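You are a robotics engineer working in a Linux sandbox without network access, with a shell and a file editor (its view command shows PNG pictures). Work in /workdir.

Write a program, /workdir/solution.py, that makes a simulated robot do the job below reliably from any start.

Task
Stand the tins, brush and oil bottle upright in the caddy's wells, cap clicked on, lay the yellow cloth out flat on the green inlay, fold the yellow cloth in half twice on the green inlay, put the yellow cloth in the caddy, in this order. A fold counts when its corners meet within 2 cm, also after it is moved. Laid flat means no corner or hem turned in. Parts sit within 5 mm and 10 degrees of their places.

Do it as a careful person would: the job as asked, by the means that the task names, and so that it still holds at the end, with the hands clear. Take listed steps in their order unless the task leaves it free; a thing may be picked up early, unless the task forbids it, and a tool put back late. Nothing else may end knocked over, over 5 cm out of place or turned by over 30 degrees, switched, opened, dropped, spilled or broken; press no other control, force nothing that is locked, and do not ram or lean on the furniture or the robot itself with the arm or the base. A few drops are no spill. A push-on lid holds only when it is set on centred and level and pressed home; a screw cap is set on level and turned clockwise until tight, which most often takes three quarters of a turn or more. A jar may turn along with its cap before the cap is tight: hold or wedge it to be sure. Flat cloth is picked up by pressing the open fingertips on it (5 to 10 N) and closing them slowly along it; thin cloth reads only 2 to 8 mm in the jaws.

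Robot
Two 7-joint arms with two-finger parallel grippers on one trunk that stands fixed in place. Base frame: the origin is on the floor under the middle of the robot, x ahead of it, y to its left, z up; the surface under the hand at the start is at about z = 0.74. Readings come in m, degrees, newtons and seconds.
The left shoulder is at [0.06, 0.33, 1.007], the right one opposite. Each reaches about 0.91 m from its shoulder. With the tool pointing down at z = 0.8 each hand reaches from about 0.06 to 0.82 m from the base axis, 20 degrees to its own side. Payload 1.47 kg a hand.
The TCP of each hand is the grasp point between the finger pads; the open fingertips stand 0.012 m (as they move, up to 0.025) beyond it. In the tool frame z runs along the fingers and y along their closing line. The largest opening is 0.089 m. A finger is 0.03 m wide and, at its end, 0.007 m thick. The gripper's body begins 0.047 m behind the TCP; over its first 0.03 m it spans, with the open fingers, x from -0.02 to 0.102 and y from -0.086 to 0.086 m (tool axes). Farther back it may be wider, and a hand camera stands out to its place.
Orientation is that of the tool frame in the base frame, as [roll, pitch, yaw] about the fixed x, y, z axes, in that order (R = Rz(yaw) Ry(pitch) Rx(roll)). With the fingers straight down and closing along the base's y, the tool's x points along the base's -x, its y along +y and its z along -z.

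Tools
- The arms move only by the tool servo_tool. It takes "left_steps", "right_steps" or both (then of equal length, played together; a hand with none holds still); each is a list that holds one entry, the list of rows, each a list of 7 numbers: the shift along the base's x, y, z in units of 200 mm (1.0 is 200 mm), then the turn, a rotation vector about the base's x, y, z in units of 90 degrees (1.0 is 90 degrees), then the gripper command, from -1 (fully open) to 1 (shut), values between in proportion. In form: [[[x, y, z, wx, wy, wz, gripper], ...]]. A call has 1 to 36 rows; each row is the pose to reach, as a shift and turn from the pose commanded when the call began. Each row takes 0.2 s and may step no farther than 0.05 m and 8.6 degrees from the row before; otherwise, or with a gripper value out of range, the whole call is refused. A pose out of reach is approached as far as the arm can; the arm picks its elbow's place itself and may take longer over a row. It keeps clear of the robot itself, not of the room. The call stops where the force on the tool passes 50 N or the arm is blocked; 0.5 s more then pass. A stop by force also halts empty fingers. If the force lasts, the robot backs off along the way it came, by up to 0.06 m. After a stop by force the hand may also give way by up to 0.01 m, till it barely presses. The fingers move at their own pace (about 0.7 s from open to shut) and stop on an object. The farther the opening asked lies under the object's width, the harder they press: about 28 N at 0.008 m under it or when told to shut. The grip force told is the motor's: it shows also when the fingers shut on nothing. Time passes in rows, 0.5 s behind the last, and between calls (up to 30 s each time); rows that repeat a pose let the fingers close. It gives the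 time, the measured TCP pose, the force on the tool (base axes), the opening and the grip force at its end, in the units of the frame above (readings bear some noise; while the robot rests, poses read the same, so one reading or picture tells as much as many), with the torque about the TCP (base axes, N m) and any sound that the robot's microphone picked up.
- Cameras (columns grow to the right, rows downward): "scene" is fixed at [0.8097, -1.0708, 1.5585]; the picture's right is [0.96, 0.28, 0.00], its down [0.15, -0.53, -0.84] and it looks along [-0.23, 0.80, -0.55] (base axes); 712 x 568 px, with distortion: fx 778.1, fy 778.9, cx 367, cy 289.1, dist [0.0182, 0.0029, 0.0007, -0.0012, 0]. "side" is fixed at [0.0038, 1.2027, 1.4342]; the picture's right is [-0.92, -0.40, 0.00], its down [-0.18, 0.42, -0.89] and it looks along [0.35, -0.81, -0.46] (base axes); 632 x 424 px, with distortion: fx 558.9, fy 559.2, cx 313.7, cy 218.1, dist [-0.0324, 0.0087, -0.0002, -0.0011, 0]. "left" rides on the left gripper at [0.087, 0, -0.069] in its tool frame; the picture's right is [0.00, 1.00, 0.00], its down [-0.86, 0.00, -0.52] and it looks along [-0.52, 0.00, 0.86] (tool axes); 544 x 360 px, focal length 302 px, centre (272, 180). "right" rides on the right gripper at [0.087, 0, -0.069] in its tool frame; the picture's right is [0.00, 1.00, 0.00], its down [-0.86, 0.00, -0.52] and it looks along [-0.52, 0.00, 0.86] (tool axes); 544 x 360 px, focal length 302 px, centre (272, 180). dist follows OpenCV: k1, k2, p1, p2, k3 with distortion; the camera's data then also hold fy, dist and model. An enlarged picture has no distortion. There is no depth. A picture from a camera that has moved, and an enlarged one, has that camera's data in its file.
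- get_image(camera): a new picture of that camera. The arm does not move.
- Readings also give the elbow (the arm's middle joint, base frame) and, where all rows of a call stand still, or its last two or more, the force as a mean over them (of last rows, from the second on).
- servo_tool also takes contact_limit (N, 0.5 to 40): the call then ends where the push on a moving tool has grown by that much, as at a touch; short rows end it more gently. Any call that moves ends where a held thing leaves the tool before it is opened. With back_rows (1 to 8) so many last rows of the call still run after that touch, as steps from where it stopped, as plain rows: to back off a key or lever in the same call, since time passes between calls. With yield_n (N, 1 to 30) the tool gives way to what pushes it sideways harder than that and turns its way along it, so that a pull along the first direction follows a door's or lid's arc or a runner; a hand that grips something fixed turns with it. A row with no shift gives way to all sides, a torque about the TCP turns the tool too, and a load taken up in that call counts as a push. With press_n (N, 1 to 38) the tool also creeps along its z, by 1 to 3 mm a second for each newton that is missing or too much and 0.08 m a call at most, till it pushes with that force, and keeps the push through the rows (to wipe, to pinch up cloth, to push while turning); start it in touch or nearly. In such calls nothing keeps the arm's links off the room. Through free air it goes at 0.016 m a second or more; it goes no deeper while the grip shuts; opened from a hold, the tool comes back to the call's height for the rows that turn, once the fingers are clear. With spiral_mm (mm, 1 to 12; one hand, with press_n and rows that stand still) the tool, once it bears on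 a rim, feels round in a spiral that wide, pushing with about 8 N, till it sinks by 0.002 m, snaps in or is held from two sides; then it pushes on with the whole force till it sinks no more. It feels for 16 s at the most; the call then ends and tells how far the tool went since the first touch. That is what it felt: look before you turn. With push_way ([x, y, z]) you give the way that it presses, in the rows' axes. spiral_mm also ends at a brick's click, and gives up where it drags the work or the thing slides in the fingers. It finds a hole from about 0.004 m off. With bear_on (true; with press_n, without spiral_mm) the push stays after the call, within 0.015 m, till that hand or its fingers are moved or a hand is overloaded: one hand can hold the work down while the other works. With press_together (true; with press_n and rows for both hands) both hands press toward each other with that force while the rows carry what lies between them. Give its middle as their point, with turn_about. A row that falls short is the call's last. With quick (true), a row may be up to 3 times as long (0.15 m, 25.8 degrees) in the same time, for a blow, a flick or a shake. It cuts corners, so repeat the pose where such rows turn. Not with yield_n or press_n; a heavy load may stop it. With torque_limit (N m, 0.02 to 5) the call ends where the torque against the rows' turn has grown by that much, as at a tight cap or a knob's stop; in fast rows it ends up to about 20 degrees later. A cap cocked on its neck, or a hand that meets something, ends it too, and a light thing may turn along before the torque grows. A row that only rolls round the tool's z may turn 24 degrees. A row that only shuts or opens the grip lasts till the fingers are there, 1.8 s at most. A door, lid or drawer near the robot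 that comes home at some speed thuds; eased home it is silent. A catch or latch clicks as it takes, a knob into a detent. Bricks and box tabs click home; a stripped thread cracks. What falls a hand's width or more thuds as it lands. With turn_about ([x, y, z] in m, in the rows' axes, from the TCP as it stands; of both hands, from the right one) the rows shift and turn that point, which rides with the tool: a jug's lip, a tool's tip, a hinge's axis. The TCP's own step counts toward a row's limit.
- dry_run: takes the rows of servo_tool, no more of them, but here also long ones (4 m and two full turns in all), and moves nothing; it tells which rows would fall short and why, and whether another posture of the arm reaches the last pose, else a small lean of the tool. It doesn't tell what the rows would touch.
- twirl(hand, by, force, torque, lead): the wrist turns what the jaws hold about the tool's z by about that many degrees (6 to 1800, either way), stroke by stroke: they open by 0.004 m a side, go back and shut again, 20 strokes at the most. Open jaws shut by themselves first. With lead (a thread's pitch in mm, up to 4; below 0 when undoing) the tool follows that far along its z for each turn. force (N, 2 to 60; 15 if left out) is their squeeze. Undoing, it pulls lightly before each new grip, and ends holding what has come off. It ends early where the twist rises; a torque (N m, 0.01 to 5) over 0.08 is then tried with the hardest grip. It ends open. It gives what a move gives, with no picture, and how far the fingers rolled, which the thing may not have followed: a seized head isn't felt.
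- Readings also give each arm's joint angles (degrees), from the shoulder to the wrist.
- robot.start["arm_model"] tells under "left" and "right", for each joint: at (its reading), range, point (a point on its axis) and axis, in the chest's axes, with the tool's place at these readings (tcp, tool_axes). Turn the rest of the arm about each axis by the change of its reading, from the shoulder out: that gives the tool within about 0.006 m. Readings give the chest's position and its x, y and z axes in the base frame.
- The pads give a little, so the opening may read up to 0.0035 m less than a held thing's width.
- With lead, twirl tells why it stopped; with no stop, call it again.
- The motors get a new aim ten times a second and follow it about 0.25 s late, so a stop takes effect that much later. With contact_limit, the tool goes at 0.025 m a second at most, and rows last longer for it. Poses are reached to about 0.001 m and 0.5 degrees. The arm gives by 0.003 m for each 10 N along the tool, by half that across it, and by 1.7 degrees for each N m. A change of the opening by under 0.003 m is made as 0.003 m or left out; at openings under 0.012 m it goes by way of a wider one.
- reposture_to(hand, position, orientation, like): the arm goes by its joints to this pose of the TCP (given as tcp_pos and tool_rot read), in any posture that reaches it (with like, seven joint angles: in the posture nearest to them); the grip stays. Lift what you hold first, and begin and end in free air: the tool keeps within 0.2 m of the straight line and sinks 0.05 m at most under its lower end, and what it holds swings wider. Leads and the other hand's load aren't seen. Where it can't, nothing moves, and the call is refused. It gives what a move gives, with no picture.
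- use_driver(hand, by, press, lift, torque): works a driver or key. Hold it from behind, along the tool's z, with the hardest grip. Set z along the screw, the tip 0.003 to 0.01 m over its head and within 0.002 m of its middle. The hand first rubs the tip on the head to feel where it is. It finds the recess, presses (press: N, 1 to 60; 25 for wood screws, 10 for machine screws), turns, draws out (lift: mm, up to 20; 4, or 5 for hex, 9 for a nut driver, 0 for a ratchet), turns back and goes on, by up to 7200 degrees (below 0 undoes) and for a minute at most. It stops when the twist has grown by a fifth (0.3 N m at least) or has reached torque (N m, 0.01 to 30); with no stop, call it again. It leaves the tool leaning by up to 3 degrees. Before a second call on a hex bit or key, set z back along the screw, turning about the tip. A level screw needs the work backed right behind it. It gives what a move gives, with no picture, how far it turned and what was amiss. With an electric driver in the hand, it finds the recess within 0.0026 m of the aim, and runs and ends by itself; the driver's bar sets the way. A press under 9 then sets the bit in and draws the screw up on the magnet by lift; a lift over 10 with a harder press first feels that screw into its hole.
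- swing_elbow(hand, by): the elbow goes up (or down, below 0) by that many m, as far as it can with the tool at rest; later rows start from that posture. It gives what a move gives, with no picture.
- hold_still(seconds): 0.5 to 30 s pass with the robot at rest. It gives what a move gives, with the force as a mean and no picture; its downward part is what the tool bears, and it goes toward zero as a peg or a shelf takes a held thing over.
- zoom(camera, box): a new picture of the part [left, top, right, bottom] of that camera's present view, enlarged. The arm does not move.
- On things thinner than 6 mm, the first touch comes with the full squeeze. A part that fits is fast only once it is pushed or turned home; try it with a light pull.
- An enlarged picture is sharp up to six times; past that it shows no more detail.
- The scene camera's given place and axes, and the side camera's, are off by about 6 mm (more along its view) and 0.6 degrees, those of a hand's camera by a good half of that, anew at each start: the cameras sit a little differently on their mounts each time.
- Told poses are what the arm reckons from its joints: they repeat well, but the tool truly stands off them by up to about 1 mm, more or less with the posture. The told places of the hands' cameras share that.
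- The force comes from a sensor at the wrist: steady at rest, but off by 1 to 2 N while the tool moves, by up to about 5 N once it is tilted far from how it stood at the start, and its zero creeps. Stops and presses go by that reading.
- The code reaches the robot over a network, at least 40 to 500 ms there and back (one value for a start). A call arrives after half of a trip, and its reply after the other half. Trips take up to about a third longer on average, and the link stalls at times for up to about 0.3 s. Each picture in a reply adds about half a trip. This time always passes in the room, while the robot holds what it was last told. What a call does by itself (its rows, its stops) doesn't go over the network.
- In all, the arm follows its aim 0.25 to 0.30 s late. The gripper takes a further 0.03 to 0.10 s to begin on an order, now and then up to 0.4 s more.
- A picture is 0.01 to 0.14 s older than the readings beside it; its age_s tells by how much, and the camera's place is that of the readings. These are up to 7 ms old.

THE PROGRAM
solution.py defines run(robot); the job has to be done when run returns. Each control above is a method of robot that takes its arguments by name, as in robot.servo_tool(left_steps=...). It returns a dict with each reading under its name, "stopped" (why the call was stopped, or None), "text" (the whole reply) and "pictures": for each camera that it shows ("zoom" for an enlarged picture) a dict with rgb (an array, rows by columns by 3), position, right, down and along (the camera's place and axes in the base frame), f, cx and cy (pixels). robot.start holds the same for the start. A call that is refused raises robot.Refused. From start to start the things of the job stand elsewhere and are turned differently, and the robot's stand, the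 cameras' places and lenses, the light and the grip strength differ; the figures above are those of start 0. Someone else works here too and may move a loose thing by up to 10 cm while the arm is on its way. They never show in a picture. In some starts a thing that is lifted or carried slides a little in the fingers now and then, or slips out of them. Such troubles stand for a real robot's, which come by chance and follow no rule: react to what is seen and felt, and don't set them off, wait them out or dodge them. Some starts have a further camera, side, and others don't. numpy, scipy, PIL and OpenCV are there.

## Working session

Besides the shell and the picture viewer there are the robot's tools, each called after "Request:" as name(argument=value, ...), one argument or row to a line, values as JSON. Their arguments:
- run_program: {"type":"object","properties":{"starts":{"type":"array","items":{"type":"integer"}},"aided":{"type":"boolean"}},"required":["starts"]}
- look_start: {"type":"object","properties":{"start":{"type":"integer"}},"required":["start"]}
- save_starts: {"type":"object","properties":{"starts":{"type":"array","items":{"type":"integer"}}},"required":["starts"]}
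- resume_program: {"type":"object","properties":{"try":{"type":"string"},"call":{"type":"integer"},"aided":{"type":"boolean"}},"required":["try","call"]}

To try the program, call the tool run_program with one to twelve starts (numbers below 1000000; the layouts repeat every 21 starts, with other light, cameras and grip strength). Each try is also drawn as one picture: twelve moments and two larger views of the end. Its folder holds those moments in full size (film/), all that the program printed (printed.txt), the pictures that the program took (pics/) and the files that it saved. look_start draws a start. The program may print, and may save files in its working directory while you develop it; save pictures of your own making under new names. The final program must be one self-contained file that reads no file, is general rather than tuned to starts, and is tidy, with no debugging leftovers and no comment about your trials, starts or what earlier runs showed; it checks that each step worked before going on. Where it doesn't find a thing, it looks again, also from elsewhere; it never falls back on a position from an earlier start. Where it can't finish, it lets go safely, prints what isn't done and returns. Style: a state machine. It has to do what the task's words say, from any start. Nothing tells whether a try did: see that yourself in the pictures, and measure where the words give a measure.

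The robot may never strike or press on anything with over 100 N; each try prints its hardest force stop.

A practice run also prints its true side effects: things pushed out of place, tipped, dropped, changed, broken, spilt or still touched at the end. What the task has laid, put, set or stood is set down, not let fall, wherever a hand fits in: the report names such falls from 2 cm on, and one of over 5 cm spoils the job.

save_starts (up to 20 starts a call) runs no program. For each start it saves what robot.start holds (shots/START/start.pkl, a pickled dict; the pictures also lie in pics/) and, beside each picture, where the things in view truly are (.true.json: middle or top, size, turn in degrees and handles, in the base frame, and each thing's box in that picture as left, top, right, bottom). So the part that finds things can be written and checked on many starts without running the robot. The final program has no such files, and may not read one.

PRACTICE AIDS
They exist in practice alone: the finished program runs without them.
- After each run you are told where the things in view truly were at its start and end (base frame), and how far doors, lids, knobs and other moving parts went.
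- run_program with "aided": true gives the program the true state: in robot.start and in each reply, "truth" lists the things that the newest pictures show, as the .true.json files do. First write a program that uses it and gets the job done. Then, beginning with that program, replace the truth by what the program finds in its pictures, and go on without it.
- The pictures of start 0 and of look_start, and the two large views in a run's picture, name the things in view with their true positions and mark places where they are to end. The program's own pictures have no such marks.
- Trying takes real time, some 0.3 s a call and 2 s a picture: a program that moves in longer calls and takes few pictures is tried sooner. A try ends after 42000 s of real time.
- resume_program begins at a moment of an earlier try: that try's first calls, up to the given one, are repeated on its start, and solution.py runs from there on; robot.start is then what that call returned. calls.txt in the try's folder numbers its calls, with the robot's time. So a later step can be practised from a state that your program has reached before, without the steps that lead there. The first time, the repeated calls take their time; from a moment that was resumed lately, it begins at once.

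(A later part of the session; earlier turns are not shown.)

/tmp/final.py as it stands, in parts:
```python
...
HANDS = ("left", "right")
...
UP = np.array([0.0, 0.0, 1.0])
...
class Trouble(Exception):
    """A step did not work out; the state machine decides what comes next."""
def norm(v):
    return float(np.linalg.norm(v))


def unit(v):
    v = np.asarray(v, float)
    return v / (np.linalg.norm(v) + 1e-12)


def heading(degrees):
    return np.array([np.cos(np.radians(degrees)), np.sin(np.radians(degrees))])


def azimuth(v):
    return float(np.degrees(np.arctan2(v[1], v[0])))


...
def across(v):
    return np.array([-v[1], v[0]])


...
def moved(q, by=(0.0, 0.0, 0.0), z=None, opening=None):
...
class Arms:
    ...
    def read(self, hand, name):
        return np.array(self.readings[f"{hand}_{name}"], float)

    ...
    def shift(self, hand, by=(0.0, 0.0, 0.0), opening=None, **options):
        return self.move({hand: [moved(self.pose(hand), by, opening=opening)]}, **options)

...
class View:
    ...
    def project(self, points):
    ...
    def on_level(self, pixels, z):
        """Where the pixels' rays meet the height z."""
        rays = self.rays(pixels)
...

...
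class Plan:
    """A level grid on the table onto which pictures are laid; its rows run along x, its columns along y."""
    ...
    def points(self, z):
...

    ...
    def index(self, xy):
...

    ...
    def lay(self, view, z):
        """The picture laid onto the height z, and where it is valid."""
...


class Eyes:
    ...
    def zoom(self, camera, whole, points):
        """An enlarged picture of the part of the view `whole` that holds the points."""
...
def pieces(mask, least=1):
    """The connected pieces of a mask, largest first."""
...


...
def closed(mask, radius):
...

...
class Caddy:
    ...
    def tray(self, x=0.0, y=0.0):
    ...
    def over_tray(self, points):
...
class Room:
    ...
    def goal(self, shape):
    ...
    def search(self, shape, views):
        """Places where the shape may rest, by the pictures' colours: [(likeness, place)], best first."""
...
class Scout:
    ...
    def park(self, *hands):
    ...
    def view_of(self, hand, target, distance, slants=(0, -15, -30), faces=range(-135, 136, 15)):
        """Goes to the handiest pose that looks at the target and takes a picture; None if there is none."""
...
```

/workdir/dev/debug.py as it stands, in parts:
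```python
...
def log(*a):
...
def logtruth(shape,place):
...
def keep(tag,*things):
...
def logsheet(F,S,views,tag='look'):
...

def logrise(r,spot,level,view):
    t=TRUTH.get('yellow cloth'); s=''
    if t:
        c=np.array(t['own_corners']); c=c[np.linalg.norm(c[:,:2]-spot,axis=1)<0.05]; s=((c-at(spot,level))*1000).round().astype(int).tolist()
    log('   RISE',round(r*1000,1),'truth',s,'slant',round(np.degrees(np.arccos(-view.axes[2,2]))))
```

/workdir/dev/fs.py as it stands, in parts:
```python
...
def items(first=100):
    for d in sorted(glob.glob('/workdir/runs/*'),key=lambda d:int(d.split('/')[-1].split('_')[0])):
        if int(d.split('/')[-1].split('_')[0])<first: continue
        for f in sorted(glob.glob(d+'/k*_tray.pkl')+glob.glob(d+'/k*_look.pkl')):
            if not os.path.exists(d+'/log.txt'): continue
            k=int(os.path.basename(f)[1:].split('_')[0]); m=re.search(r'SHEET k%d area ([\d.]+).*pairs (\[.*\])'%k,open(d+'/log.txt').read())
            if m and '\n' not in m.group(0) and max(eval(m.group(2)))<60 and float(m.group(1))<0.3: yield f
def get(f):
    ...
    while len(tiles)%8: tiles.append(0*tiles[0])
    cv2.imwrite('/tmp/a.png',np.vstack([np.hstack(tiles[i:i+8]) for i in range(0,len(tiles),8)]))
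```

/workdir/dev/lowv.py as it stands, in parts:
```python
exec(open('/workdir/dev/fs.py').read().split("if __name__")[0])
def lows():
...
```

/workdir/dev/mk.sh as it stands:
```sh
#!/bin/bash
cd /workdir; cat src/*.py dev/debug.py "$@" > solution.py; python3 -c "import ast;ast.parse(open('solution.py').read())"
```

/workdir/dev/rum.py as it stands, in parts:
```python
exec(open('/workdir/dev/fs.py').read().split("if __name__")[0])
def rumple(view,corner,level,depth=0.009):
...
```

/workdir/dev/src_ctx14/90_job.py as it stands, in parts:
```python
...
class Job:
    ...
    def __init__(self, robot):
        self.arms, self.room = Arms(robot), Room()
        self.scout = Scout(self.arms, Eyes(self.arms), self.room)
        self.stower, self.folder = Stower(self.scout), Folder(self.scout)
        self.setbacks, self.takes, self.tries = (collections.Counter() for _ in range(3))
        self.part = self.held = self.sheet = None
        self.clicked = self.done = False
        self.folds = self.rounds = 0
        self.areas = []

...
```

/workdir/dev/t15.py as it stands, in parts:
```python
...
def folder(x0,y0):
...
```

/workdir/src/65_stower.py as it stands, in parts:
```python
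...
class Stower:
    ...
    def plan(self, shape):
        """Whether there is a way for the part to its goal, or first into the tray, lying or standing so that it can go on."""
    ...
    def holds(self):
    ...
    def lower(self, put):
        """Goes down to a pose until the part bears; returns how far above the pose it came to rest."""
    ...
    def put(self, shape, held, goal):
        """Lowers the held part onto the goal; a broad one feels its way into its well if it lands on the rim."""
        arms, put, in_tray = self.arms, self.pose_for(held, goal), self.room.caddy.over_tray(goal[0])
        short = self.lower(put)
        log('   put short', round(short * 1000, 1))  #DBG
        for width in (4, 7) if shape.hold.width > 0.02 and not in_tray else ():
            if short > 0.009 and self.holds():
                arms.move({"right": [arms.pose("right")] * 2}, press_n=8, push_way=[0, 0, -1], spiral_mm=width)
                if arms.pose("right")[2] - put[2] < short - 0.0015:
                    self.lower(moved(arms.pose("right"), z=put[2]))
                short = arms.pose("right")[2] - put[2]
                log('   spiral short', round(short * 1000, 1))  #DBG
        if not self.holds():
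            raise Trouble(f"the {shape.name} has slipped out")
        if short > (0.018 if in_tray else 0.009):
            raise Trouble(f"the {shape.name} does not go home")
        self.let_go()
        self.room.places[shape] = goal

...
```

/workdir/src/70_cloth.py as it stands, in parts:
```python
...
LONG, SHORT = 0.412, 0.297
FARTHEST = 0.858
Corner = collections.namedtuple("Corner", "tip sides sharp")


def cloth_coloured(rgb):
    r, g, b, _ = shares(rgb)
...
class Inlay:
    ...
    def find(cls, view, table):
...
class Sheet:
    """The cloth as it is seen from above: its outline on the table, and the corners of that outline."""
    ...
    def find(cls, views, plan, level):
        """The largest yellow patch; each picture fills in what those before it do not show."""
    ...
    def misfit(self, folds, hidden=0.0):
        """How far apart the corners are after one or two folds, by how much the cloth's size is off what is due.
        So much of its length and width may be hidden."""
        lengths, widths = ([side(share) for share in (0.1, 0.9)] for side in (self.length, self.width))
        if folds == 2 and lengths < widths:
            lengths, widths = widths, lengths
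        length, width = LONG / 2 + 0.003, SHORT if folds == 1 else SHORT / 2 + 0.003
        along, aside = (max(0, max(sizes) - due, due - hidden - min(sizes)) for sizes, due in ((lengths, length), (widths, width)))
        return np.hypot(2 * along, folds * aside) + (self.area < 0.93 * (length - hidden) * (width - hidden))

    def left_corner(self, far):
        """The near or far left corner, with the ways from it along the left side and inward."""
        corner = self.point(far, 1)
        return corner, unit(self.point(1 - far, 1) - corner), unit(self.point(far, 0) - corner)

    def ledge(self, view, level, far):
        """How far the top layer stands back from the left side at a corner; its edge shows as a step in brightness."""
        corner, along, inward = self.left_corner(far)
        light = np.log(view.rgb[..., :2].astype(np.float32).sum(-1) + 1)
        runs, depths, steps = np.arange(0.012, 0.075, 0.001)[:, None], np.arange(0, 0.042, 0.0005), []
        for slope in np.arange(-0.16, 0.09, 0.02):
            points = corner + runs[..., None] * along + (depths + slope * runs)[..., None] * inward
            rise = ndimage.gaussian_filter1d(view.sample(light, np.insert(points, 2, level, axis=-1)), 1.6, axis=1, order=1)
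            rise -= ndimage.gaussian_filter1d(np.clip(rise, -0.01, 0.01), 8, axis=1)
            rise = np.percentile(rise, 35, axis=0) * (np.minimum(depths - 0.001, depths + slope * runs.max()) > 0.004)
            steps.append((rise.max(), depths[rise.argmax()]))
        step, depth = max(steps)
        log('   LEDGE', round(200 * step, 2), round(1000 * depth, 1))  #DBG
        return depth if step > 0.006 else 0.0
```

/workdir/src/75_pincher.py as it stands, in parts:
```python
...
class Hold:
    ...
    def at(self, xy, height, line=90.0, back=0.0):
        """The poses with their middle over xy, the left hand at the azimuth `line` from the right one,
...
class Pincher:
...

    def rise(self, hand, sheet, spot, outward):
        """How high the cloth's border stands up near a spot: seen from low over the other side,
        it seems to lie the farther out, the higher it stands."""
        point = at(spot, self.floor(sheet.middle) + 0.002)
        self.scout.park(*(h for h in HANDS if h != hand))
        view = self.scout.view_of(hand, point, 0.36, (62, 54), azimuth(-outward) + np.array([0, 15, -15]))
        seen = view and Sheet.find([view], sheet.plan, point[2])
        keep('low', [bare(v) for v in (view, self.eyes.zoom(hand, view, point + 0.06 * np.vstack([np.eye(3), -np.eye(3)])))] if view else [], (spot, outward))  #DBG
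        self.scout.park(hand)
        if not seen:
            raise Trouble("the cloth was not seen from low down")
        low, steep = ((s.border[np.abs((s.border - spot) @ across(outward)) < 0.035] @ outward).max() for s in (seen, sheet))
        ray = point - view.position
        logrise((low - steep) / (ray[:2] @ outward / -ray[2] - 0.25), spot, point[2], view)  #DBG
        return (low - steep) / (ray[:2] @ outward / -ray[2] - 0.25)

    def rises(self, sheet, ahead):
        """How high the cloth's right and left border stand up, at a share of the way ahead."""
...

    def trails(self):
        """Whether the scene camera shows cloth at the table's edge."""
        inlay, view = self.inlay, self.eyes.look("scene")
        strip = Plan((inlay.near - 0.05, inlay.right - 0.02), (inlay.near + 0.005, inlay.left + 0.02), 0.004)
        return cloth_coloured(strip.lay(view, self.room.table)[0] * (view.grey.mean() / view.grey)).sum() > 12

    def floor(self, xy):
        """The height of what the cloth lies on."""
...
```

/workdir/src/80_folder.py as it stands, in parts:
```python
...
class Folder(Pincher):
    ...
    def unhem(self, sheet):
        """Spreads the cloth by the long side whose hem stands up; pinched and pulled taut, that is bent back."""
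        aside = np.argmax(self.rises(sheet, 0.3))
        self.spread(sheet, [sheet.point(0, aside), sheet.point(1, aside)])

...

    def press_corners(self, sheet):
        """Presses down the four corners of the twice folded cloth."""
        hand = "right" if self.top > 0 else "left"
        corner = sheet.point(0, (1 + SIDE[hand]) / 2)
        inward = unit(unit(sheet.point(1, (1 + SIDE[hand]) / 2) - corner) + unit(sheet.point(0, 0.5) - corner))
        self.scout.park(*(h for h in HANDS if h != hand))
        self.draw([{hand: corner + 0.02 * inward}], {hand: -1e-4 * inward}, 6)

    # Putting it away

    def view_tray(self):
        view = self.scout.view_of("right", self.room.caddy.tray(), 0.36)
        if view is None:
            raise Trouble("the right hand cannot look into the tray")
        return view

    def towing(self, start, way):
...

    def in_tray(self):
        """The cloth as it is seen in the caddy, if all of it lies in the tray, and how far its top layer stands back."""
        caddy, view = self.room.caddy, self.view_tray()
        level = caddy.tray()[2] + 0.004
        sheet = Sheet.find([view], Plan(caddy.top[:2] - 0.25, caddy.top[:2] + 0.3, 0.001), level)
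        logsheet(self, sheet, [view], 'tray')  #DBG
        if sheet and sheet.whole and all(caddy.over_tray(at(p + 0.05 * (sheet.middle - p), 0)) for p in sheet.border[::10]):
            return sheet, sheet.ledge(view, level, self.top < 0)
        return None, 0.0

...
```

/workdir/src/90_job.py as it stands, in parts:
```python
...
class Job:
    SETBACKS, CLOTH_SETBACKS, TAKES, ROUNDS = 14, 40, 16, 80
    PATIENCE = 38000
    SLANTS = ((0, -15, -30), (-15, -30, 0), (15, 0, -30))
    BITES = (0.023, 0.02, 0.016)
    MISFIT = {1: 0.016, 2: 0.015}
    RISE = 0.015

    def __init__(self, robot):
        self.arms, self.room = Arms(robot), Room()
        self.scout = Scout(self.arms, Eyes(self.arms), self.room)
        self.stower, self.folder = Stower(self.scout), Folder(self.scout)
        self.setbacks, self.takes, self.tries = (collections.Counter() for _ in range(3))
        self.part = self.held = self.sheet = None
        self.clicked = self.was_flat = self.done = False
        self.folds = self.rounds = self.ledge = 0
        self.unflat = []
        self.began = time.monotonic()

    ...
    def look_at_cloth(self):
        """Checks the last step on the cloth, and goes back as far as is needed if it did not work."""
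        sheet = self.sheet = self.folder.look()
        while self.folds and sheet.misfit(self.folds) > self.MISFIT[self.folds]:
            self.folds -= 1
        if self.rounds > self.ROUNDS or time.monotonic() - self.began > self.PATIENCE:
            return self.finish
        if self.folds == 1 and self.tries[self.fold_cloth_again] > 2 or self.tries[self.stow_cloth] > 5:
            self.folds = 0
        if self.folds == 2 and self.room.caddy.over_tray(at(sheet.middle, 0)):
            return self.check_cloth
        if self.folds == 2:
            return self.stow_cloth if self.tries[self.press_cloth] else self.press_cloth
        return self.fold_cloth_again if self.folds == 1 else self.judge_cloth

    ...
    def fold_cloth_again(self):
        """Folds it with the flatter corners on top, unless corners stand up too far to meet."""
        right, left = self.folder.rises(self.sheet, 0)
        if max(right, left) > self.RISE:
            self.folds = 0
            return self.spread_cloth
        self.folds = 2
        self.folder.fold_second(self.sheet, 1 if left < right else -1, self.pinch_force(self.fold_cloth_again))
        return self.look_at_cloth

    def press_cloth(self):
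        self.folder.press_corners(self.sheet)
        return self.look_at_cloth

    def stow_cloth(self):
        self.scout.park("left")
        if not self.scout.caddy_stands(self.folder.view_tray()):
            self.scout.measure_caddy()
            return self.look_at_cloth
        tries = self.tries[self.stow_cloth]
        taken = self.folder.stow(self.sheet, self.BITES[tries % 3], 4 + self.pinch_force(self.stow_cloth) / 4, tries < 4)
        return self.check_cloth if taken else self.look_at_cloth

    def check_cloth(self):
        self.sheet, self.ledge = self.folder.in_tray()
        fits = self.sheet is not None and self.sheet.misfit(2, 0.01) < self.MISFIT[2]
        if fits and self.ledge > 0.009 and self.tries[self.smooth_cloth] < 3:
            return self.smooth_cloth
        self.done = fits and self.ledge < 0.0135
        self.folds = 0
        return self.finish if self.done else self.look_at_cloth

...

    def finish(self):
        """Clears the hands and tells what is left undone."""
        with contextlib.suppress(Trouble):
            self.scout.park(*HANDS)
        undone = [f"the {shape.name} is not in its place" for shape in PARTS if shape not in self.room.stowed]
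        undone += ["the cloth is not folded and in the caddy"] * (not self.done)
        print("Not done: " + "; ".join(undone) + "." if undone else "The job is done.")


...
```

```bash
cd /workdir && cp -r src dev/src_ctx21 && python3 - <<'EOF'
import re
def sub(f,a,b):
    s=open(f).read(); assert s.count(a)==1,(f,a,s.count(a)); open(f,'w').write(s.replace(a,b))
def cut(f,a,b,new=''):
    s=open(f).read(); i=s.index(a); j=s.index(b,i) if b else len(s); open(f,'w').write(s[:i]+new+s[j:])
# pecking
sub('src/65_stower.py','''        """Lowers the held part onto the goal; a broad one feels its way into its well if it lands on the rim."""''',
'''        """Lowers the held part onto the goal. If it lands on the rim, a broad one feels its way into its well,
        and a slim one, which would tip in the jaws, is raised and tried close by."""''')
sub('src/65_stower.py','''                log('   spiral short', round(short * 1000, 1))  #DBG
''','''                log('   spiral short', round(short * 1000, 1))  #DBG
        for bearing in (0, 180, 60, -60, 120, -120) if shape.hold.width < 0.02 and not in_tray else ():
            if short > 0.009 and self.holds():
                arms.shift("right", 0.004 * UP)
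                short = self.lower(moved(put, at(0.0021 * heading(put[3] + bearing), 0)))
                log('   peck short', bearing, round(short * 1000, 1)); logtruth(shape, goal)  #DBG
''')
# patch
s=open('src/70_cloth.py').read()
s+='''

class Patch:
    """A close picture of the cloth's border round a point, laid onto the level of that point."""

    SPAN = 0.06

    def __init__(self, view, point):
        self.plan, self.ray = Plan(point[:2] - self.SPAN, point[:2] + self.SPAN, 0.0005), point - view.position
        self.offsets = (self.plan.points(0) - point)[..., :2]
        self.picture, seen = self.plan.lay(view, point[2])
        found = pieces(closed(cloth_coloured(self.picture * (view.grey.mean() / view.grey)) & seen, 4), 4000)
        if not found:
            raise Trouble("the cloth's border was not seen from close by")
        self.mask = ndimage.binary_fill_holes(found[0])

    def reach(self, way):
        """How far the cloth seems to reach that way, and by how much more it would for each metre of height."""
        offsets = self.offsets[self.mask]
        return np.array([(offsets[np.abs(offsets @ across(way)) < 0.02] @ way).max(), self.ray[:2] @ way / -self.ray[2]])

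    def inner_edge(self):
        """How far inside the outline a sharp edge shows: that of a raised layer."""
        light = np.log(self.picture[..., :2].astype(np.float32).sum(-1) + 1)
        detail = np.abs(cv2.GaussianBlur(light, (0, 0), 1) - cv2.GaussianBlur(light, (0, 0), 2.5))
        near = self.mask & (np.linalg.norm(self.offsets, axis=-1) < 0.04)
        sharp = near & (detail > max(0.045, 5 * np.median(detail[near])))
        depths = np.sort(ndimage.distance_transform_edt(self.mask) * sharp, axis=None)
        return max(0.0, depths[-20] * self.plan.cell - 0.0015)
'''
open('src/70_cloth.py','w').write(s)
cut('src/70_cloth.py','        along, aside = (max(0, max(sizes)','    def left_corner','''        along, aside = (max(weight * (max(sizes) - due), due - hidden - min(sizes), np.ptp(sizes) - hidden)
                        for sizes, due, weight in ((lengths, length, 1), (widths, width, folds)))
        return np.hypot(2 / folds * along, aside) + (self.area < 0.93 * (length - hidden) * (width - hidden))

''')
cut('src/70_cloth.py','    def left_corner','    def ledge')
sub('src/70_cloth.py','''        corner, along, inward = self.left_corner(far)
''','''        corner = self.point(far, 1)
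        along, inward = unit(self.point(1 - far, 1) - corner), unit(self.point(far, 0) - corner)
''')
cut('src/75_pincher.py','    def rise(self','    def trails','''    def gape(self, sheet, ahead, aside):
        """How far the top layer stands up and back at a point of the cloth's right (0) or left (1) border.
        Seen from low over the other side, it seems to lie the farther out, the higher it stands."""
        hand, spot = HANDS[aside], sheet.point(ahead, aside)
        point, way = at(spot, self.floor(sheet.middle) + 0.002), unit(spot - sheet.point(ahead, 0.5))
        self.scout.park(HANDS[1 - aside])
        patches = []
        for slants, turns in (((0, 15), (0, 30, -30, 60, -60, 90, -90)), ((62, 54, 46), (0, 15, -15))):
            view = self.scout.view_of(hand, point, 0.36, slants, azimuth(-way) + np.array(turns))
            if view is None:
                raise Trouble(f"the {hand} hand cannot look at the cloth's border")
            patches.append(Patch(self.eyes.zoom(hand, view, point + Patch.SPAN * np.vstack([np.eye(3), -np.eye(3)])), point))
        self.scout.park(hand)
        back, (reach, slope) = patches[0].inner_edge(), patches[1].reach(way) - patches[0].reach(way)
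        keep('gape', [(p.picture, p.mask, p.ray) for p in patches], (point, way)); loggape((reach + back) / slope, back, point)  #DBG
        return np.hypot((reach + back) / slope, back)

''')
sub('src/80_folder.py','aside = np.argmax(self.rises(sheet, 0.3))','aside = max((0, 1), key=lambda side: self.gape(sheet, 0.3, side))')
cut('src/80_folder.py','    def press_corners','    # Putting it away')
cut('src/80_folder.py','    def in_tray',None,'''    def lies_in_tray(self):
        """Looks whether all of the cloth lies in the tray, with its corners still together."""
        caddy, view, far = self.room.caddy, self.view_tray(), int(self.top < 0)
        level = caddy.tray()[2] + 0.004
        sheet = Sheet.find([view], Plan(caddy.top[:2] - 0.25, caddy.top[:2] + 0.3, 0.001), level)
        logsheet(self, sheet, [view], 'tray'); sheet and log('   TRAYFIT', round(1000 * sheet.misfit(2, 0.01), 1))  #DBG
        return bool(sheet and sheet.whole and all(caddy.over_tray(at(p + 0.05 * (sheet.middle - p), 0)) for p in sheet.border[::10])
                    and sheet.misfit(2, 0.01) < MISFIT[2] and sheet.ledge(view, level, far) < 0.012
                    and self.gape(sheet, far, 1) < GAPE[2])
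''')
sub('src/70_cloth.py','FARTHEST = 0.858\n','''FARTHEST = 0.858
# After one fold and after two: how far the corners may lie apart, and how far the top one may stand off the others.
MISFIT = {1: 0.016, 2: 0.015}
GAPE = {1: 0.0185, 2: 0.0155}
''')
f='src/90_job.py'
sub(f,'''    MISFIT = {1: 0.016, 2: 0.015}
    RISE = 0.015
''','')
sub(f,'self.MISFIT[self.folds]','MISFIT[self.folds]')
sub(f,'self.folds = self.rounds = self.ledge = 0','self.folds = self.rounds = 0')
sub(f,'return self.stow_cloth if self.tries[self.press_cloth] else self.press_cloth','return self.stow_cloth if self.tries[self.check_corners] else self.check_corners')
cut(f,'        right, left = self.folder.rises','            self.folds = 0','''        right, left = (self.folder.gape(self.sheet, 0, aside) for aside in (0, 1))
        if max(right, left) > GAPE[1]:
''')
cut(f,'    def press_cloth','    def stow_cloth','''    def check_corners(self):
        if self.folder.gape(self.sheet, 0, int(self.folder.top < 0)) < GAPE[2]:
            return self.stow_cloth
        self.folds = 0
        return self.spread_cloth

''')
cut(f,'    def check_cloth','    def finish','''    def check_cloth(self):
        self.done = self.folder.lies_in_tray()
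        self.folds = 0
        return self.finish if self.done else self.look_at_cloth

''')
sub(f,'14, 40, 16, 80','14, 60, 16, 150')
cut('dev/debug.py','def logrise',None,'''def loggape(rise,back,point):
    t=TRUTH.get('yellow cloth'); s=''
    if t:
        c=np.array(t['own_corners']); c=c[np.linalg.norm((c-point)[:,:2],axis=1)<0.05]; s=((c-point)*1000).round().astype(int).tolist()
    log('   GAPE',round(1000*np.hypot(rise,back),1),'rise',round(rise*1000,1),'back',round(back*1000,1),'truth',s)
''')
EOF
dev/final.sh && cat > dev/gp.py <<'EOF'
exec(open('/workdir/dev/lowv.py').read().split("if __name__")[0].replace('''.split("''','''.split("if __name__")[0])#''',1) if 0 else open('/workdir/dev/lowv.py').read().rsplit("if __name__",1)[0])
for f,vs,spot,way,c in lows():
    d=os.path.dirname(f);k=int(os.path.basename(f)[1:].split('_')[0])
    prev=glob.glob(f'{d}/k{k-1:02d}_*.pkl')[0]
    if 'low' in prev: continue
    tv=get(prev)[0]; top=tv[1] if 'corner' in prev else tv[0]
    point=at(spot,0.747 if len(c)==4 else 0.742)
    try: P=[Patch(top,point),Patch(vs[1],point)]
    except Trouble as e: print(f,e); continue
    back=P[0].inner_edge(); reach,slope=P[1].reach(way)-P[0].reach(way)
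    print(f[14:],'zoom' if top.focal[0]>350 else 'wide','rise',round((reach+back)/slope*1000,1),'back',round(back*1000,1),'true z',round(1000*(c[:,2].max()-point[2])),'e',round(np.linalg.norm(c[:,None]-c[None],axis=2).max()*1000),round(slope,2))
for f in items(120):
    vs,c,level=get(f)
    if vs[0].focal[0]<350 or c[:,1].max()<-0.09: continue
    print(f[14:],'back',round(Patch(vs[0],at(c[:,:2].mean(0),level)).inner_edge()*1000,1),'e',round(np.linalg.norm(c[:,None]-c[None],axis=2).max()*1000))
EOF
python3 dev/gp.py
```

```text
122_start100/k16_low.pkl wide rise 2.2 back 5.0 true z 1 e 8 1.58
122_start101/k15_low.pkl wide rise 11.8 back 5.5 true z 1 e 10 1.52
122_start101/k21_low.pkl zoom rise 8.5 back 2.0 true z 7 e 12 1.65
122_start101/k31_low.pkl wide rise 2.0 back 2.0 true z 1 e 2 1.52
122_start101/k37_low.pkl zoom rise 8.9 back 0.5 true z 3 e 8 1.58
122_start102/k17_low.pkl wide rise 12.0 back 1.5 true z 9 e 13 1.53
122_start102/k23_low.pkl zoom rise 14.2 back 2.5 true z 12 e 16 1.62
122_start82/k08_low.pkl wide rise 4.3 back 2.0 true z 1 e 3 1.5
122_start82/k22_low.pkl wide rise 3.3 back 1.5 true z -1 e 3 1.52
122_start88/k13_low.pkl wide rise 2.9 back 2.5 true z 1 e 2 1.55
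122_start93/k13_low.pkl zoom rise 1.3 back 6.5 true z 4 e 9 1.53
122_start93/k20_low.pkl zoom rise 5.6 back 2.0 true z 6 e 10 1.61
122_start94/k16_low.pkl wide rise 3.5 back 1.5 true z -1 e 6 1.56
122_start96/k12_low.pkl wide rise 25.1 back 11.1 true z 18 e 21 1.53
122_start96/k22_low.pkl wide rise 8.9 back 5.5 true z 7 e 9 1.52
122_start96/k28_low.pkl zoom rise 13.9 back 2.0 true z 14 e 15 1.61
122_start97/k10_low.pkl wide rise 1.9 back 0.0 true z 16 e 28 1.56
122_start97/k16_low.pkl zoom rise 6.7 back 1.5 true z 6 e 13 1.72
122_start98/k21_low.pkl wide rise 7.8 back 3.0 true z 2 e 5 1.54
120_start84/k10_look.pkl back 7.0 e 28
120_start84/k11_look.pkl back 13.5 e 27
120_start83/k13_look.pkl back 15.5 e 30
120_start83/k14_look.pkl back 15.0 e 28
120_start83/k15_look.pkl back 15.0 e 28
120_start85/k11_look.pkl back 11.7 e 28
120_start85/k13_look.pkl back 14.3 e 30
120_start87/k09_look.pkl back 1.5 e 9
120_start87/k10_look.pkl back 1.5 e 7
122_start88/k15_look.pkl back 13.6 e 45
122_start98/k23_look.pkl back 2.6 e 14
122_start100/k18_look.pkl back 10.8 e 13
122_start100/k19_look.pkl back 5.5 e 14
122_start100/k20_look.pkl back 8.0 e 13
122_start100/k21_look.pkl back 1.4 e 13
122_start100/k22_look.pkl back 5.0 e 13
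122_start94/k18_look.pkl back 1.0 e 15
122_start102/k19_look.pkl back 1.0 e 15
122_start102/k20_look.pkl back 1.0 e 15
122_start96/k24_look.pkl back 2.0 e 17
122_start96/k25_look.pkl back 3.0 e 16
122_start101/k33_look.pkl back 1.5 e 10
122_start101/k34_look.pkl back 1.5 e 10
122_start93/k15_look.pkl back 1.0 e 12
122_start93/k16_look.pkl back 1.0 e 12
122_start93/k17_look.pkl back 1.0 e 12
122_start82/k10_look.pkl back 0.7 e 15
```

```bash
cd /workdir && cat > dev/mf.py <<'EOF'
import glob,re,sys,numpy as np
LONG,SHORT=412,297
def sizes(L,W,folds):
    if folds==2 and L<W: L,W=W,L
    return L,W,LONG/2+3,SHORT if folds==1 else SHORT/2+3
def old(L,W,folds,h):
    L,W,l,w=sizes(L,W,folds)
    a,b=(max(0,max(s)-d,d-h-min(s)) for s,d in((L,l),(W,w))); return np.hypot(2*a,folds*b)
def new(L,W,folds,h):
    L,W,l,w=sizes(L,W,folds)
    a,b=(max(0,k*(max(s)-d),d-h-min(s)) for s,d,k in((L,l,1),(W,w,folds))); return np.hypot(2/folds*a,b)
rows=[]
for d in sorted(glob.glob('runs/*'),key=lambda d:int(d.split('/')[-1].split('_')[0])):
    if int(d.split('/')[-1].split('_')[0])<90: continue
    try: L=open(d+'/log.txt').read().split('\n')
    except: continue
    st=None
    for l in L:
        if l.startswith('====='):
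            s=l.split()[1]
            if s!='look_at_cloth' or st=='check_cloth': st='check_cloth' if s=='_chk' else s
        m=re.search(r'SHEET k(\d+) area ([\d.]+) L (\[.*?\]) W (\[.*?\]).* c (\[\[.*\]\]) pairs (\[.*\])',l)
        if m and st in('fold_cloth','fold_cloth_again','check_cloth'):
            p=eval(m.group(6)); folds=1 if st=='fold_cloth' else 2; e=max(p) if folds==2 else max(p[:2]); h=10*(st=='check_cloth')
            a=eval(m.group(3)),eval(m.group(4)),folds,h
            if new(*a)<26: rows.append((st,round(new(*a)),round(old(*a)),e))
for st in ('fold_cloth','fold_cloth_again','check_cloth'):
    print(st,' '.join(f"{r[1]}/{r[2]}:{r[3]}{'*'*(r[3]>20)}" for r in sorted(rows) if r[0]==st))
EOF
python3 dev/mf.py; cat > /tmp/v.py <<'EOF'
exec(open('/workdir/dev/fs.py').read().split("if __name")[0])
T=[]
for f in ('122_start97/k09_look','122_start96/k11_look','122_start101/k14_look'):
  vs,c,level=get('/workdir/runs/'+f+'.pkl'); c=c[np.argsort(c[:,1])[:2]]; print(c,len(vs))
  m=c[:,:2].mean(0); P=Plan(m-0.05,m+0.05,0.0003); im=np.ascontiguousarray(P.lay(vs[0],level)[0][...,::-1])
  for p in c: cv2.circle(im,tuple(P.index(vs[0].on_level(vs[0].project(p),level))[::-1].astype(int)),2,(0,0,255),1)
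  T.append(im[::-1,::-1])
cv2.imwrite('/tmp/a.png',np.hstack(T))
EOF
python3 /tmp/v.py
```

```text
fold_cloth 1/1:9 2/2:4 3/3:4 3/3:6 3/3:6 3/3:20 4/4:5 4/4:5 4/4:6 4/4:7 4/4:7 4/4:7 4/4:7 4/4:8 4/4:8 4/4:13 4/4:18 4/4:19 4/4:23* 5/5:4 5/5:6 5/5:7 5/5:9 5/5:14 5/5:18 6/6:6 6/6:7 6/6:8 6/6:9 6/6:9 6/6:10 6/6:11 6/6:12 6/6:15 6/6:18 6/6:21* 7/7:5 7/7:6 7/7:9 7/7:13 7/7:15 7/7:15 7/7:28* 8/8:7 8/8:7 9/9:4 9/9:5 9/9:10 10/10:22* 12/12:20 14/14:14 15/15:21* 15/15:27* 20/20:36* 21/21:38* 22/22:47*
fold_cloth_again 1/2:13 2/3:7 2/4:8 2/4:10 2/4:12 2/4:12 2/4:13 2/4:14 2/5:10 2/5:13 2/5:13 2/5:19 2/5:28* 3/6:12 3/6:14 3/6:14 3/6:23* 3/7:11 3/7:17 4/5:17 4/7:14 4/8:12 4/8:12 4/8:15 4/9:13 5/9:15 5/10:18 6/8:9 6/8:11 6/11:15 7/13:16 8/9:13 8/13:30* 9/16:19 9/18:30* 11/21:9 11/22:15 11/22:15 13/26:15 15/31:14 16/28:26* 16/31:269* 19/23:25* 23/23:45* 26/37:28*
check_cloth 0/0:9 0/0:10 0/0:12 0/0:15 0/0:16 0/0:16 0/0:18 0/0:19 0/0:19 0/0:19 0/1:15 1/1:17 1/1:25* 1/1:28* 1/2:8 1/2:10 1/2:15 2/4:7 2/4:11 2/4:12 2/4:22* 3/3:15 3/3:16 3/3:17 3/3:23* 3/3:25* 3/3:28* 3/3:30* 3/4:26* 3/6:16 4/5:21* 5/5:8 5/5:11 5/5:12 5/5:13 5/5:17 5/6:14 5/10:17 6/9:16 7/7:16 7/7:17 7/8:16 7/8:20 7/8:25* 7/14:16 7/14:29* 7/14:30* 8/11:22* 8/16:28* 11/11:20 11/11:21* 11/21:29* 13/13:22* 13/13:22* 16/28:49* 19/19:21* 20/40:38* 24/38:54*
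[[ 0.441 -0.032  0.741]
 [ 0.443 -0.01   0.758]] 2
[[ 0.393 -0.141  0.743]
 [ 0.403 -0.134  0.76 ]] 2
[[ 0.338 -0.084  0.742]
 [ 0.343 -0.075  0.743]] 2
```

View /tmp/a.png

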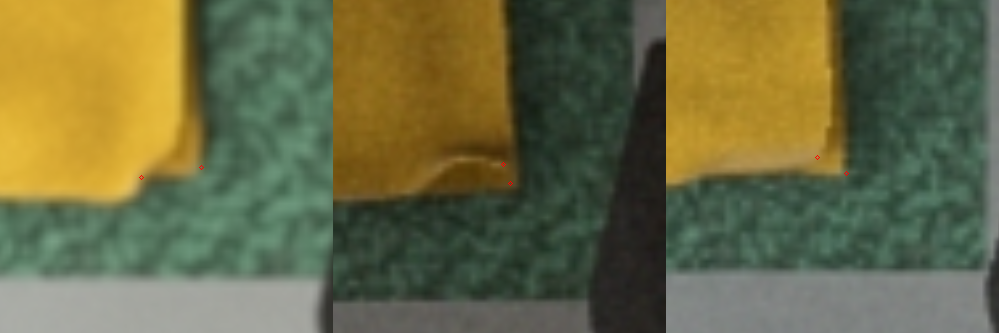

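```bash
cd /workdir && cat > dev/ed.py <<'EOF'
def sub(f,a,b):
    s=open(f).read(); assert s.count(a)==1,(f,a,s.count(a)); open(f,'w').write(s.replace(a,b))
def cut(f,a,b,new=''):
    s=open(f).read(); i=s.index(a); j=s.index(b,i) if b else len(s); open(f,'w').write(s[:i]+new+s[j:])
EOF
python3 - <<'EOF'
exec(open('/workdir/dev/ed.py').read())
sub('src/70_cloth.py','max(weight * (max(sizes) - due), due - hidden - min(sizes), np.ptp(sizes) - hidden)','max(0, weight * (max(sizes) - due), due - hidden - min(sizes))')
cut('src/70_cloth.py','    def reach(self','    def inner_edge','''    def reach(self, way, beside):
        """How far the cloth at the point and beside it seems to reach that way,
        and by how much more it would for each metre of height."""
        offsets = self.offsets[self.mask]
        return np.array([(offsets[offsets @ beside > -0.018] @ way).max(), self.ray[:2] @ way / -self.ray[2]])

''')
cut('src/75_pincher.py','    def gape(self','    def trails','''    def gape(self, sheet, ahead, aside):
        """How far the top layer stands up and back at a point of the cloth's right (0) or left (1) border.
        Seen from low over the cloth's middle, it seems to lie the farther out, the higher it stands."""
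        hand, spot = HANDS[aside], sheet.point(ahead, aside)
        point, ways = at(spot, self.floor(sheet.middle) + 0.002), [unit(spot - sheet.point(*p)) for p in ((ahead, 0.5), (0.5, aside))]
        self.scout.park(HANDS[1 - aside])
        patches = []
        for slants, turns in (((0, 15), range(-90, 91, 30)), ((62, 54, 46), (0, 15, -15))):
            view = self.scout.view_of(hand, point, 0.33, slants, azimuth(-sum(ways)) + np.array(turns))
            if view is None:
                raise Trouble(f"the {hand} hand cannot look at the cloth's border")
            patches.append(Patch(self.eyes.zoom(hand, view, point + Patch.SPAN * np.vstack([np.eye(3), -np.eye(3)])), point))
        self.scout.park(hand)
        steep, low = patches
        back, shifts = steep.inner_edge(), [low.reach(*pair) - steep.reach(*pair) for pair in (ways, ways[::-1])]
        rise = max((shift + back) / max(slope, 1) for shift, slope in shifts)
        keep('gape', [(p.picture, p.mask, p.ray) for p in patches], (point, ways)); loggape(rise, back, point, shifts)  #DBG
        return np.hypot(rise, back)

''')
sub('dev/debug.py','def loggape(rise,back,point)','def loggape(rise,back,point,shifts)')
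sub('dev/debug.py',"round(back*1000,1),'truth'","round(back*1000,1),[(round(1000*float(a),1),round(float(b),2)) for a,b in shifts],'truth'")
EOF
dev/final.sh; sed -n 1,350p src/10_motion.py
```

```text
import collections
import contextlib
import functools
import itertools
import time

import cv2
import numpy as np
from scipy import ndimage
from scipy.spatial.transform import Rotation

# ----------------------------------------------------------------------------
# Geometry of the robot
#
# A hand pose is the vector [x, y, z, face, lean_x, lean_y, opening]: the TCP,
# the azimuth of the camera's side of the hand, the lean of the fingers from
# straight down (degrees, toward where they point) and the jaws' opening.
# ----------------------------------------------------------------------------

HANDS = ("left", "right")
SIDE = {"left": 1, "right": -1}
SHOULDER = {h: np.array([0.06, 0.33 * SIDE[h], 1.007]) for h in HANDS}
WIDE = 0.089
PAD = 0.0147
REACH = 0.632
UP = np.array([0.0, 0.0, 1.0])
CAMERA_MOUNT = np.array([0.087, 0.0, -0.069])


class Trouble(Exception):
    """A step did not work out; the state machine decides what comes next."""


def norm(v):
    return float(np.linalg.norm(v))


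def unit(v):
    v = np.asarray(v, float)
    return v / (np.linalg.norm(v) + 1e-12)


def heading(degrees):
    return np.array([np.cos(np.radians(degrees)), np.sin(np.radians(degrees))])


def azimuth(v):
    return float(np.degrees(np.arctan2(v[1], v[0])))


def wrap(degrees, period=360.0):
    return (degrees + period / 2) % period - period / 2


def across(v):
    return np.array([-v[1], v[0]])


def at(xy, z):
    return np.array([xy[0], xy[1], z], float)


def pose(p, face=0.0, lean=(0.0, 0.0), opening=WIDE):
    """A hand pose. A single number as lean tips the fingers toward the camera's side."""
    if np.isscalar(lean):
        lean = lean * heading(face)
    return np.array([p[0], p[1], p[2], face, lean[0], lean[1], opening], float)


def moved(q, by=(0.0, 0.0, 0.0), z=None, opening=None):
    q = np.array(q, float)
    q[:3] += by
    if z is not None:
        q[2] = z
    if opening is not None:
        q[6] = opening
    return q


def lean_matrix(lean):
    return Rotation.from_rotvec([lean[1], -lean[0], 0.0], degrees=True).as_matrix()


def axes(q):
    """The tool's axes (columns) in the base frame."""
    c, s = heading(q[3])
    return lean_matrix(q[4:6]) @ np.array([[c, s, 0.0], [s, -c, 0.0], [0.0, 0.0, -1.0]])


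def face_and_lean(frame, near):
    z = frame[:, 2]
    lean = unit(z[:2]) * np.degrees(np.arccos(np.clip(-z[2], -1, 1)))
    face = azimuth(lean_matrix(lean).T @ frame[:, 0])
    return near + wrap(face - near), lean


def outward(hand, p):
    return azimuth(np.asarray(p)[:2] - SHOULDER[hand][:2])


def wrist(hand, q):
    z = axes(q)[:, 2]
    flange = q[:3] - 0.247 * z
    d = at(heading(outward(hand, flange)), -0.15)
    return flange - 0.076 * unit(d - (d @ z) * z)


def in_reach(hand, q):
    return (norm(wrist(hand, q) - SHOULDER[hand]) < REACH
            and abs(q[3] - outward(hand, q)) < 160)


def drawn_in(hand, q):
    """The pose, brought toward the shoulder as far as is needed to reach it."""
    excess = norm(wrist(hand, q) - SHOULDER[hand]) - REACH + 0.01
    return moved(q, at(-max(excess, 0) * heading(outward(hand, q)), 0))


def tip_length(opening):
    """How far the fingertips stand beyond the TCP."""
    return 0.025 - 0.0131 * ((opening - 0.017) / 0.072) ** 2


def tip_of(q):
    return q[:3] + tip_length(q[6]) * axes(q)[:, 2]


def by_tip(hand, tip, face, lean=(0.0, 0.0)):
    """The pose that has the shut fingertips at a point, leaned on away from the shoulder until it is in reach."""
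    q = pose(tip, face, lean, 0.0)
    while True:
        q[:3] = tip - tip_length(0.0) * axes(q)[:, 2]
        if norm(wrist(hand, q) - SHOULDER[hand]) < REACH - 0.004 or norm(q[4:6]) > 80:
            return q
        q[4:6] += heading(outward(hand, tip))


@functools.lru_cache(maxsize=256)
def hand_model(opening):
    """Spheres (x, y, z, radius in the tool's axes) that trace the fingers and cover the rest of the hand."""
    half, tip = opening / 2, tip_length(opening)
    parts = []
    for s in (-1, 1):
        for back, thick in ((0, 0.007), (0.011, 0.01), (0.023, 0.013), (0.036, 0.016)):
            parts += [(x, s * (half + y), tip - back, 0) for x in (-PAD, -PAD / 2, 0, PAD / 2, PAD) for y in (0, thick)]
        parts += [(0, s * (half + 0.016), tip - 0.05, 0.016), (0, s * (half + 0.026), -0.062, 0.019),
                  (0, s * 0.022, -0.077, 0.03), (0, s * 0.015, -0.115, 0.04)]
    parts += [(0, 0, -z, 0.048) for z in (0.16, 0.2, 0.24, 0.28)]
    parts += [(*CAMERA_MOUNT, 0.02), (0.06, 0, -0.1, 0.014), (-0.053, 0, -0.112, 0.03)]
    return np.array(parts)


def hand_spheres(q):
    model = hand_model(round(q[6], 3))
    return q[:3] + model[:, :3] @ axes(q).T, model[:, 3]


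def lowest(q):
    centres, radii = hand_spheres(q)
    return (centres[:, 2] - radii).min()


def strain(hand, q):
    """How awkward a pose is for the arm; infinite if it is out of reach."""
    if not in_reach(hand, q):
        return np.inf
    span = norm(wrist(hand, q) - SHOULDER[hand])
    back = -q[4:6] @ heading(outward(hand, q))
    return (max(0, span - 0.57) * 15 + max(0, 0.33 - span) * 15 + max(0, back) / 25
            + max(0, abs(q[3] - outward(hand, q)) - 120) / 40)


def pose_of(hand, p, frame, opening):
    face, lean = face_and_lean(frame, outward(hand, p))
    return pose(p, face, lean, opening)


def wrist_spheres(hand, q):
    """The wrist, with the motor that stands out to one side of it or the other."""
    w = wrist(hand, q)
    side = unit(np.cross(axes(q)[:, 2], at(heading(outward(hand, w)), -0.15)))
    return w + np.outer((-0.11, 0.0, 0.11), side), np.array([0.045, 0.055, 0.045])


def arm_spheres(hand, q):
    """The hand and the forearm, with the elbow taken to be up."""
    centres, radii = hand_spheres(q)
    w = wrist(hand, q)
    span = min(norm(w - SHOULDER[hand]), 0.645)
    along = unit(w - SHOULDER[hand])
    a = (span ** 2 + 0.298 ** 2 - 0.351 ** 2) / (2 * span)
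    elbow = SHOULDER[hand] + a * along + np.sqrt(max(0.298 ** 2 - a ** 2, 0)) * unit(UP - along[2] * along)
    forearm = np.linspace(w, elbow, 8)
    return np.vstack([centres, forearm]), np.concatenate([radii, np.full(8, 0.055)])


def gap_between(a, b):
    distance = np.linalg.norm(a[0][:, None] - b[0][None], axis=2)
    return float((distance - a[1][:, None] - b[1][None]).min())


def arms_gap(left, right):
    return gap_between(arm_spheres("left", left), arm_spheres("right", right))


def by_hand(stations):
    """A list of {hand: pose} as {hand: [poses]}."""
    return {h: [poses[h] for poses in stations] for h in stations[0]}


class Arms:
    """Moves the hands along straight pieces between poses and keeps the last readings."""

    def __init__(self, robot):
        self.robot = robot
        self.readings = robot.start
        self.snaps = 0
        self.opening = {h: 0.0 if robot.start[h + "_finger_force"] > 4 else robot.start[h + "_width"]
                        for h in HANDS}

    def call(self, name, **arguments):
        try:
            reply = getattr(self.robot, name)(**arguments)
        except self.robot.Refused as refusal:
            raise Trouble(f"{name} was refused: {refusal}") from None
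        if "left_tcp_pos" in reply:
            self.readings = reply
            self.snaps += any("heard" in line and "snap" in line for line in reply["text"].splitlines())
        return reply

    def read(self, hand, name):
        return np.array(self.readings[f"{hand}_{name}"], float)

    def width(self, hand):
        return float(self.read(hand, "width"))

    def force(self, hand):
        return self.read(hand, "wrist_force")

    def frame(self, hand):
        return Rotation.from_euler("xyz", self.read(hand, "tool_rot"), degrees=True).as_matrix()

    def pose(self, hand):
        p = self.read(hand, "tcp_pos")
        roll = self.read(hand, "joint angles")[6]
        near = azimuth(p - self.read(hand, "elbow")) + SIDE[hand] * roll
        face, lean = face_and_lean(self.frame(hand), near)
        return pose(p, face, lean, self.opening[hand])

    def rows(self, ways, step, turn):
        """Cuts the ways of one or both hands into rows that they play together. Arms near each other
        take short rows, as the robot checks each against where the other one was."""
        last = {h: self.pose(h) for h in ways}
        rows = {h: [] for h in ways}
        for goals in zip(*ways.values()):
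            count, stride = 1, step
            if len(ways) == 2:
                passed = {h: np.linspace(last[h], q, 3) for h, q in zip(ways, goals)}
                stride = min(step, max(0.028, min(map(arms_gap, passed["left"], passed["right"]))))
            for h, q in zip(ways, goals):
                d = q - last[h]
                count = max(count, int(np.ceil(norm(d[:3]) / stride)),
                            int(np.ceil((abs(d[3]) + norm(d[4:6])) / turn)))
            for h, q in zip(ways, goals):
                rows[h] += [last[h] + (q - last[h]) * k / count for k in range(1, count + 1)]
                last[h] = q
        return rows

    def steps(self, hand, rows):
        """The rows in the servo's units; each turn is told the way round that follows on from the last."""
        p, frame = self.read(hand, "tcp_pos"), self.frame(hand)
        steps, last = [], np.zeros(3)
        for q in rows:
            turn = Rotation.from_matrix(axes(q) @ frame.T).as_rotvec(degrees=True)
            last = min(turn, turn - 360 * unit(turn), key=lambda t: norm(t - last))
            steps.append([float(v) for v in (*(q[:3] - p) / 0.2, *last / 90, np.clip(1 - 2 * q[6] / WIDE, -1, 1))])
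        return [steps]

    def move(self, ways, step=0.045, turn=7.0, **options):
        """Plays ways ({hand: [poses]}); returns why it was stopped, or None."""
        rows = self.rows(ways, step, turn)
        total, done = len(next(iter(rows.values()))), 0
        while done < total:
            count = min(36, total - done)
            for h in rows:
                start = self.pose(h)
                swing = [abs(q[3] - start[3]) + norm(q[4:6] - start[4:6]) for q in rows[h][done:done + count]]
                count = min([count] + [max(k, 1) for k, s in enumerate(swing) if s > 125])
            part = {h: rows[h][done:done + count] for h in rows}
            reply = self.call("servo_tool", **{h + "_steps": self.steps(h, part[h]) for h in part}, **options)
            for h in part:
                self.opening[h] = part[h][-1][6]
            done += count
            if reply["stopped"]:
                return reply["stopped"]
            if done < total and any(norm(self.read(h, "tcp_pos") - part[h][-1][:3]) > 0.004 for h in part):
                if any(norm(self.read(h, "tcp_pos") - part[h][-1][:3]) > 0.03 for h in part):
                    return "fell short"
                rows, done = self.rows({h: rows[h][done:] for h in rows}, step * 1.02, turn * 1.02), 0
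                total = len(next(iter(rows.values())))
        return None

    def go(self, ways, slack=0.012, **options):
        """A move through free air that has to arrive."""
        stopped = self.move(ways, **options)
        for h, way in ways.items():
            q = self.pose(h)
            if norm(q[:3] - way[-1][:3]) > slack or norm(q[3:6] - way[-1][3:6]) > 8:
                raise Trouble(f"the {h} hand did not arrive ({stopped or 'out of reach'})")

    def can_follow(self, ways):
        """Whether the robot's own check finds all of the ways in reach."""
        for coarse in (1, 1.5, 2, 3):
            rows = self.rows(ways, 0.1 * coarse, 25 * coarse)
            if all(len(part) <= 36 for part in rows.values()):
                break
        steps = {h + "_steps": self.steps(h, part[:36]) for h, part in rows.items()}
        return "every row is in reach" in self.call("dry_run", **steps)["text"]

    def shift(self, hand, by=(0.0, 0.0, 0.0), opening=None, **options):
        return self.move({hand: [moved(self.pose(hand), by, opening=opening)]}, **options)

    def reposture(self, hand, by=(0.0, 0.0, 0.0)):
        """Goes to a plain posture with the elbow up and the wrist the right way round, and shifts the hand on the way."""
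        joints = self.read(hand, "joint angles")
        bend, roll = (-joints[5], wrap(joints[6] + 180)) if abs(joints[4]) > 100 and joints[5] < 0 else joints[5:]
        log('   UNWIND', hand, joints)  #DBG
        with contextlib.suppress(Trouble):
            self.call("reposture_to", hand=hand, position=(self.read(hand, "tcp_pos") + by).tolist(),
                      orientation=self.read(hand, "tool_rot").tolist(), like=[0.0, -15.0, 0.0, 115.0, 0.0, float(bend), float(roll)])
        log('   UNWOUND', hand, self.read(hand, "joint angles"))  #DBG

    def is_wound_up(self, hand):
        """Whether the shoulder is twisted, the wrist is the wrong way round or the elbow has swung toward the other arm."""
        joints = self.read(hand, "joint angles")
        inward = SIDE[hand] * (arm_spheres(hand, self.pose(hand))[0][-1] - self.read(hand, "elbow"))[1]
        log('   posture', hand, joints, self.read(hand, "elbow"), round(inward, 3))  #DBG
        return np.abs(joints[[0, 2]]).max() > 115 or (abs(joints[4]) > 100 and joints[5] < 0) or inward > 0.05

    def part(self):
        """Takes the hands apart where they stand in each other's way."""
        if arms_gap(*map(self.pose, HANDS)) < 0.07:
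            for hand in (*HANDS, *HANDS):
                self.shift(hand, (0, 0.035 * SIDE[hand], 0.005), step=0.02, contact_limit=10)

    def unlock(self, hand):
        """Bends an elbow that has been stretched past straight, which no straight move can do."""
        if self.read(hand, "joint angles")[3] < 25:
            self.shift(hand, 0.06 * UP, step=0.01)
            self.reposture(hand, at(-0.07 * heading(outward(hand, self.pose(hand))), 0.05))
```

```bash
cd /workdir && grep -h "^   inlay" runs/1[012]*/log.txt | awk '{print $2,$3,$4,$7,$8}' | tr -d '[' | awk '{printf "%.3f %.3f %.3f %.3f %.3f\n",$1,$2,$3,$4,$5}' | sort -n | awk 'NR%4==1' ; grep -h "^   inlay" runs/1[012]*/log.txt | awk '{print $2}' | sort -n | tail -2
```

```text
0.301 -0.132 0.292 0.548 -0.269
0.307 -0.129 0.294 -0.270 0.765
0.307 -0.129 0.294 0.548 -0.271
0.309 -0.181 0.244 0.548 -0.321
0.357 -0.079 0.344 0.598 -0.219
0.357 -0.131 0.292 -0.271 0.767
0.357 -0.131 0.292 -0.271 0.767
0.357 -0.181 0.244 0.598 -0.320
0.407 -0.029 0.392 0.648 -0.172
0.407 -0.077 0.344 0.648 -0.219
0.407 -0.129 0.292 0.647 -0.270
0.407 -0.179 0.244 0.648 -0.320
0.407 -0.179 0.244 0.652 -0.320
0.409 -0.077 0.344 0.649 -0.221
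0.409 -0.179 0.244 0.649 -0.321
0.455 -0.177 0.240 0.696 -0.320
0.457 -0.181 0.242 0.697 -0.320
0.459 -0.179 0.244 0.699 -0.320
0.45899999999999996
0.45899999999999996
```

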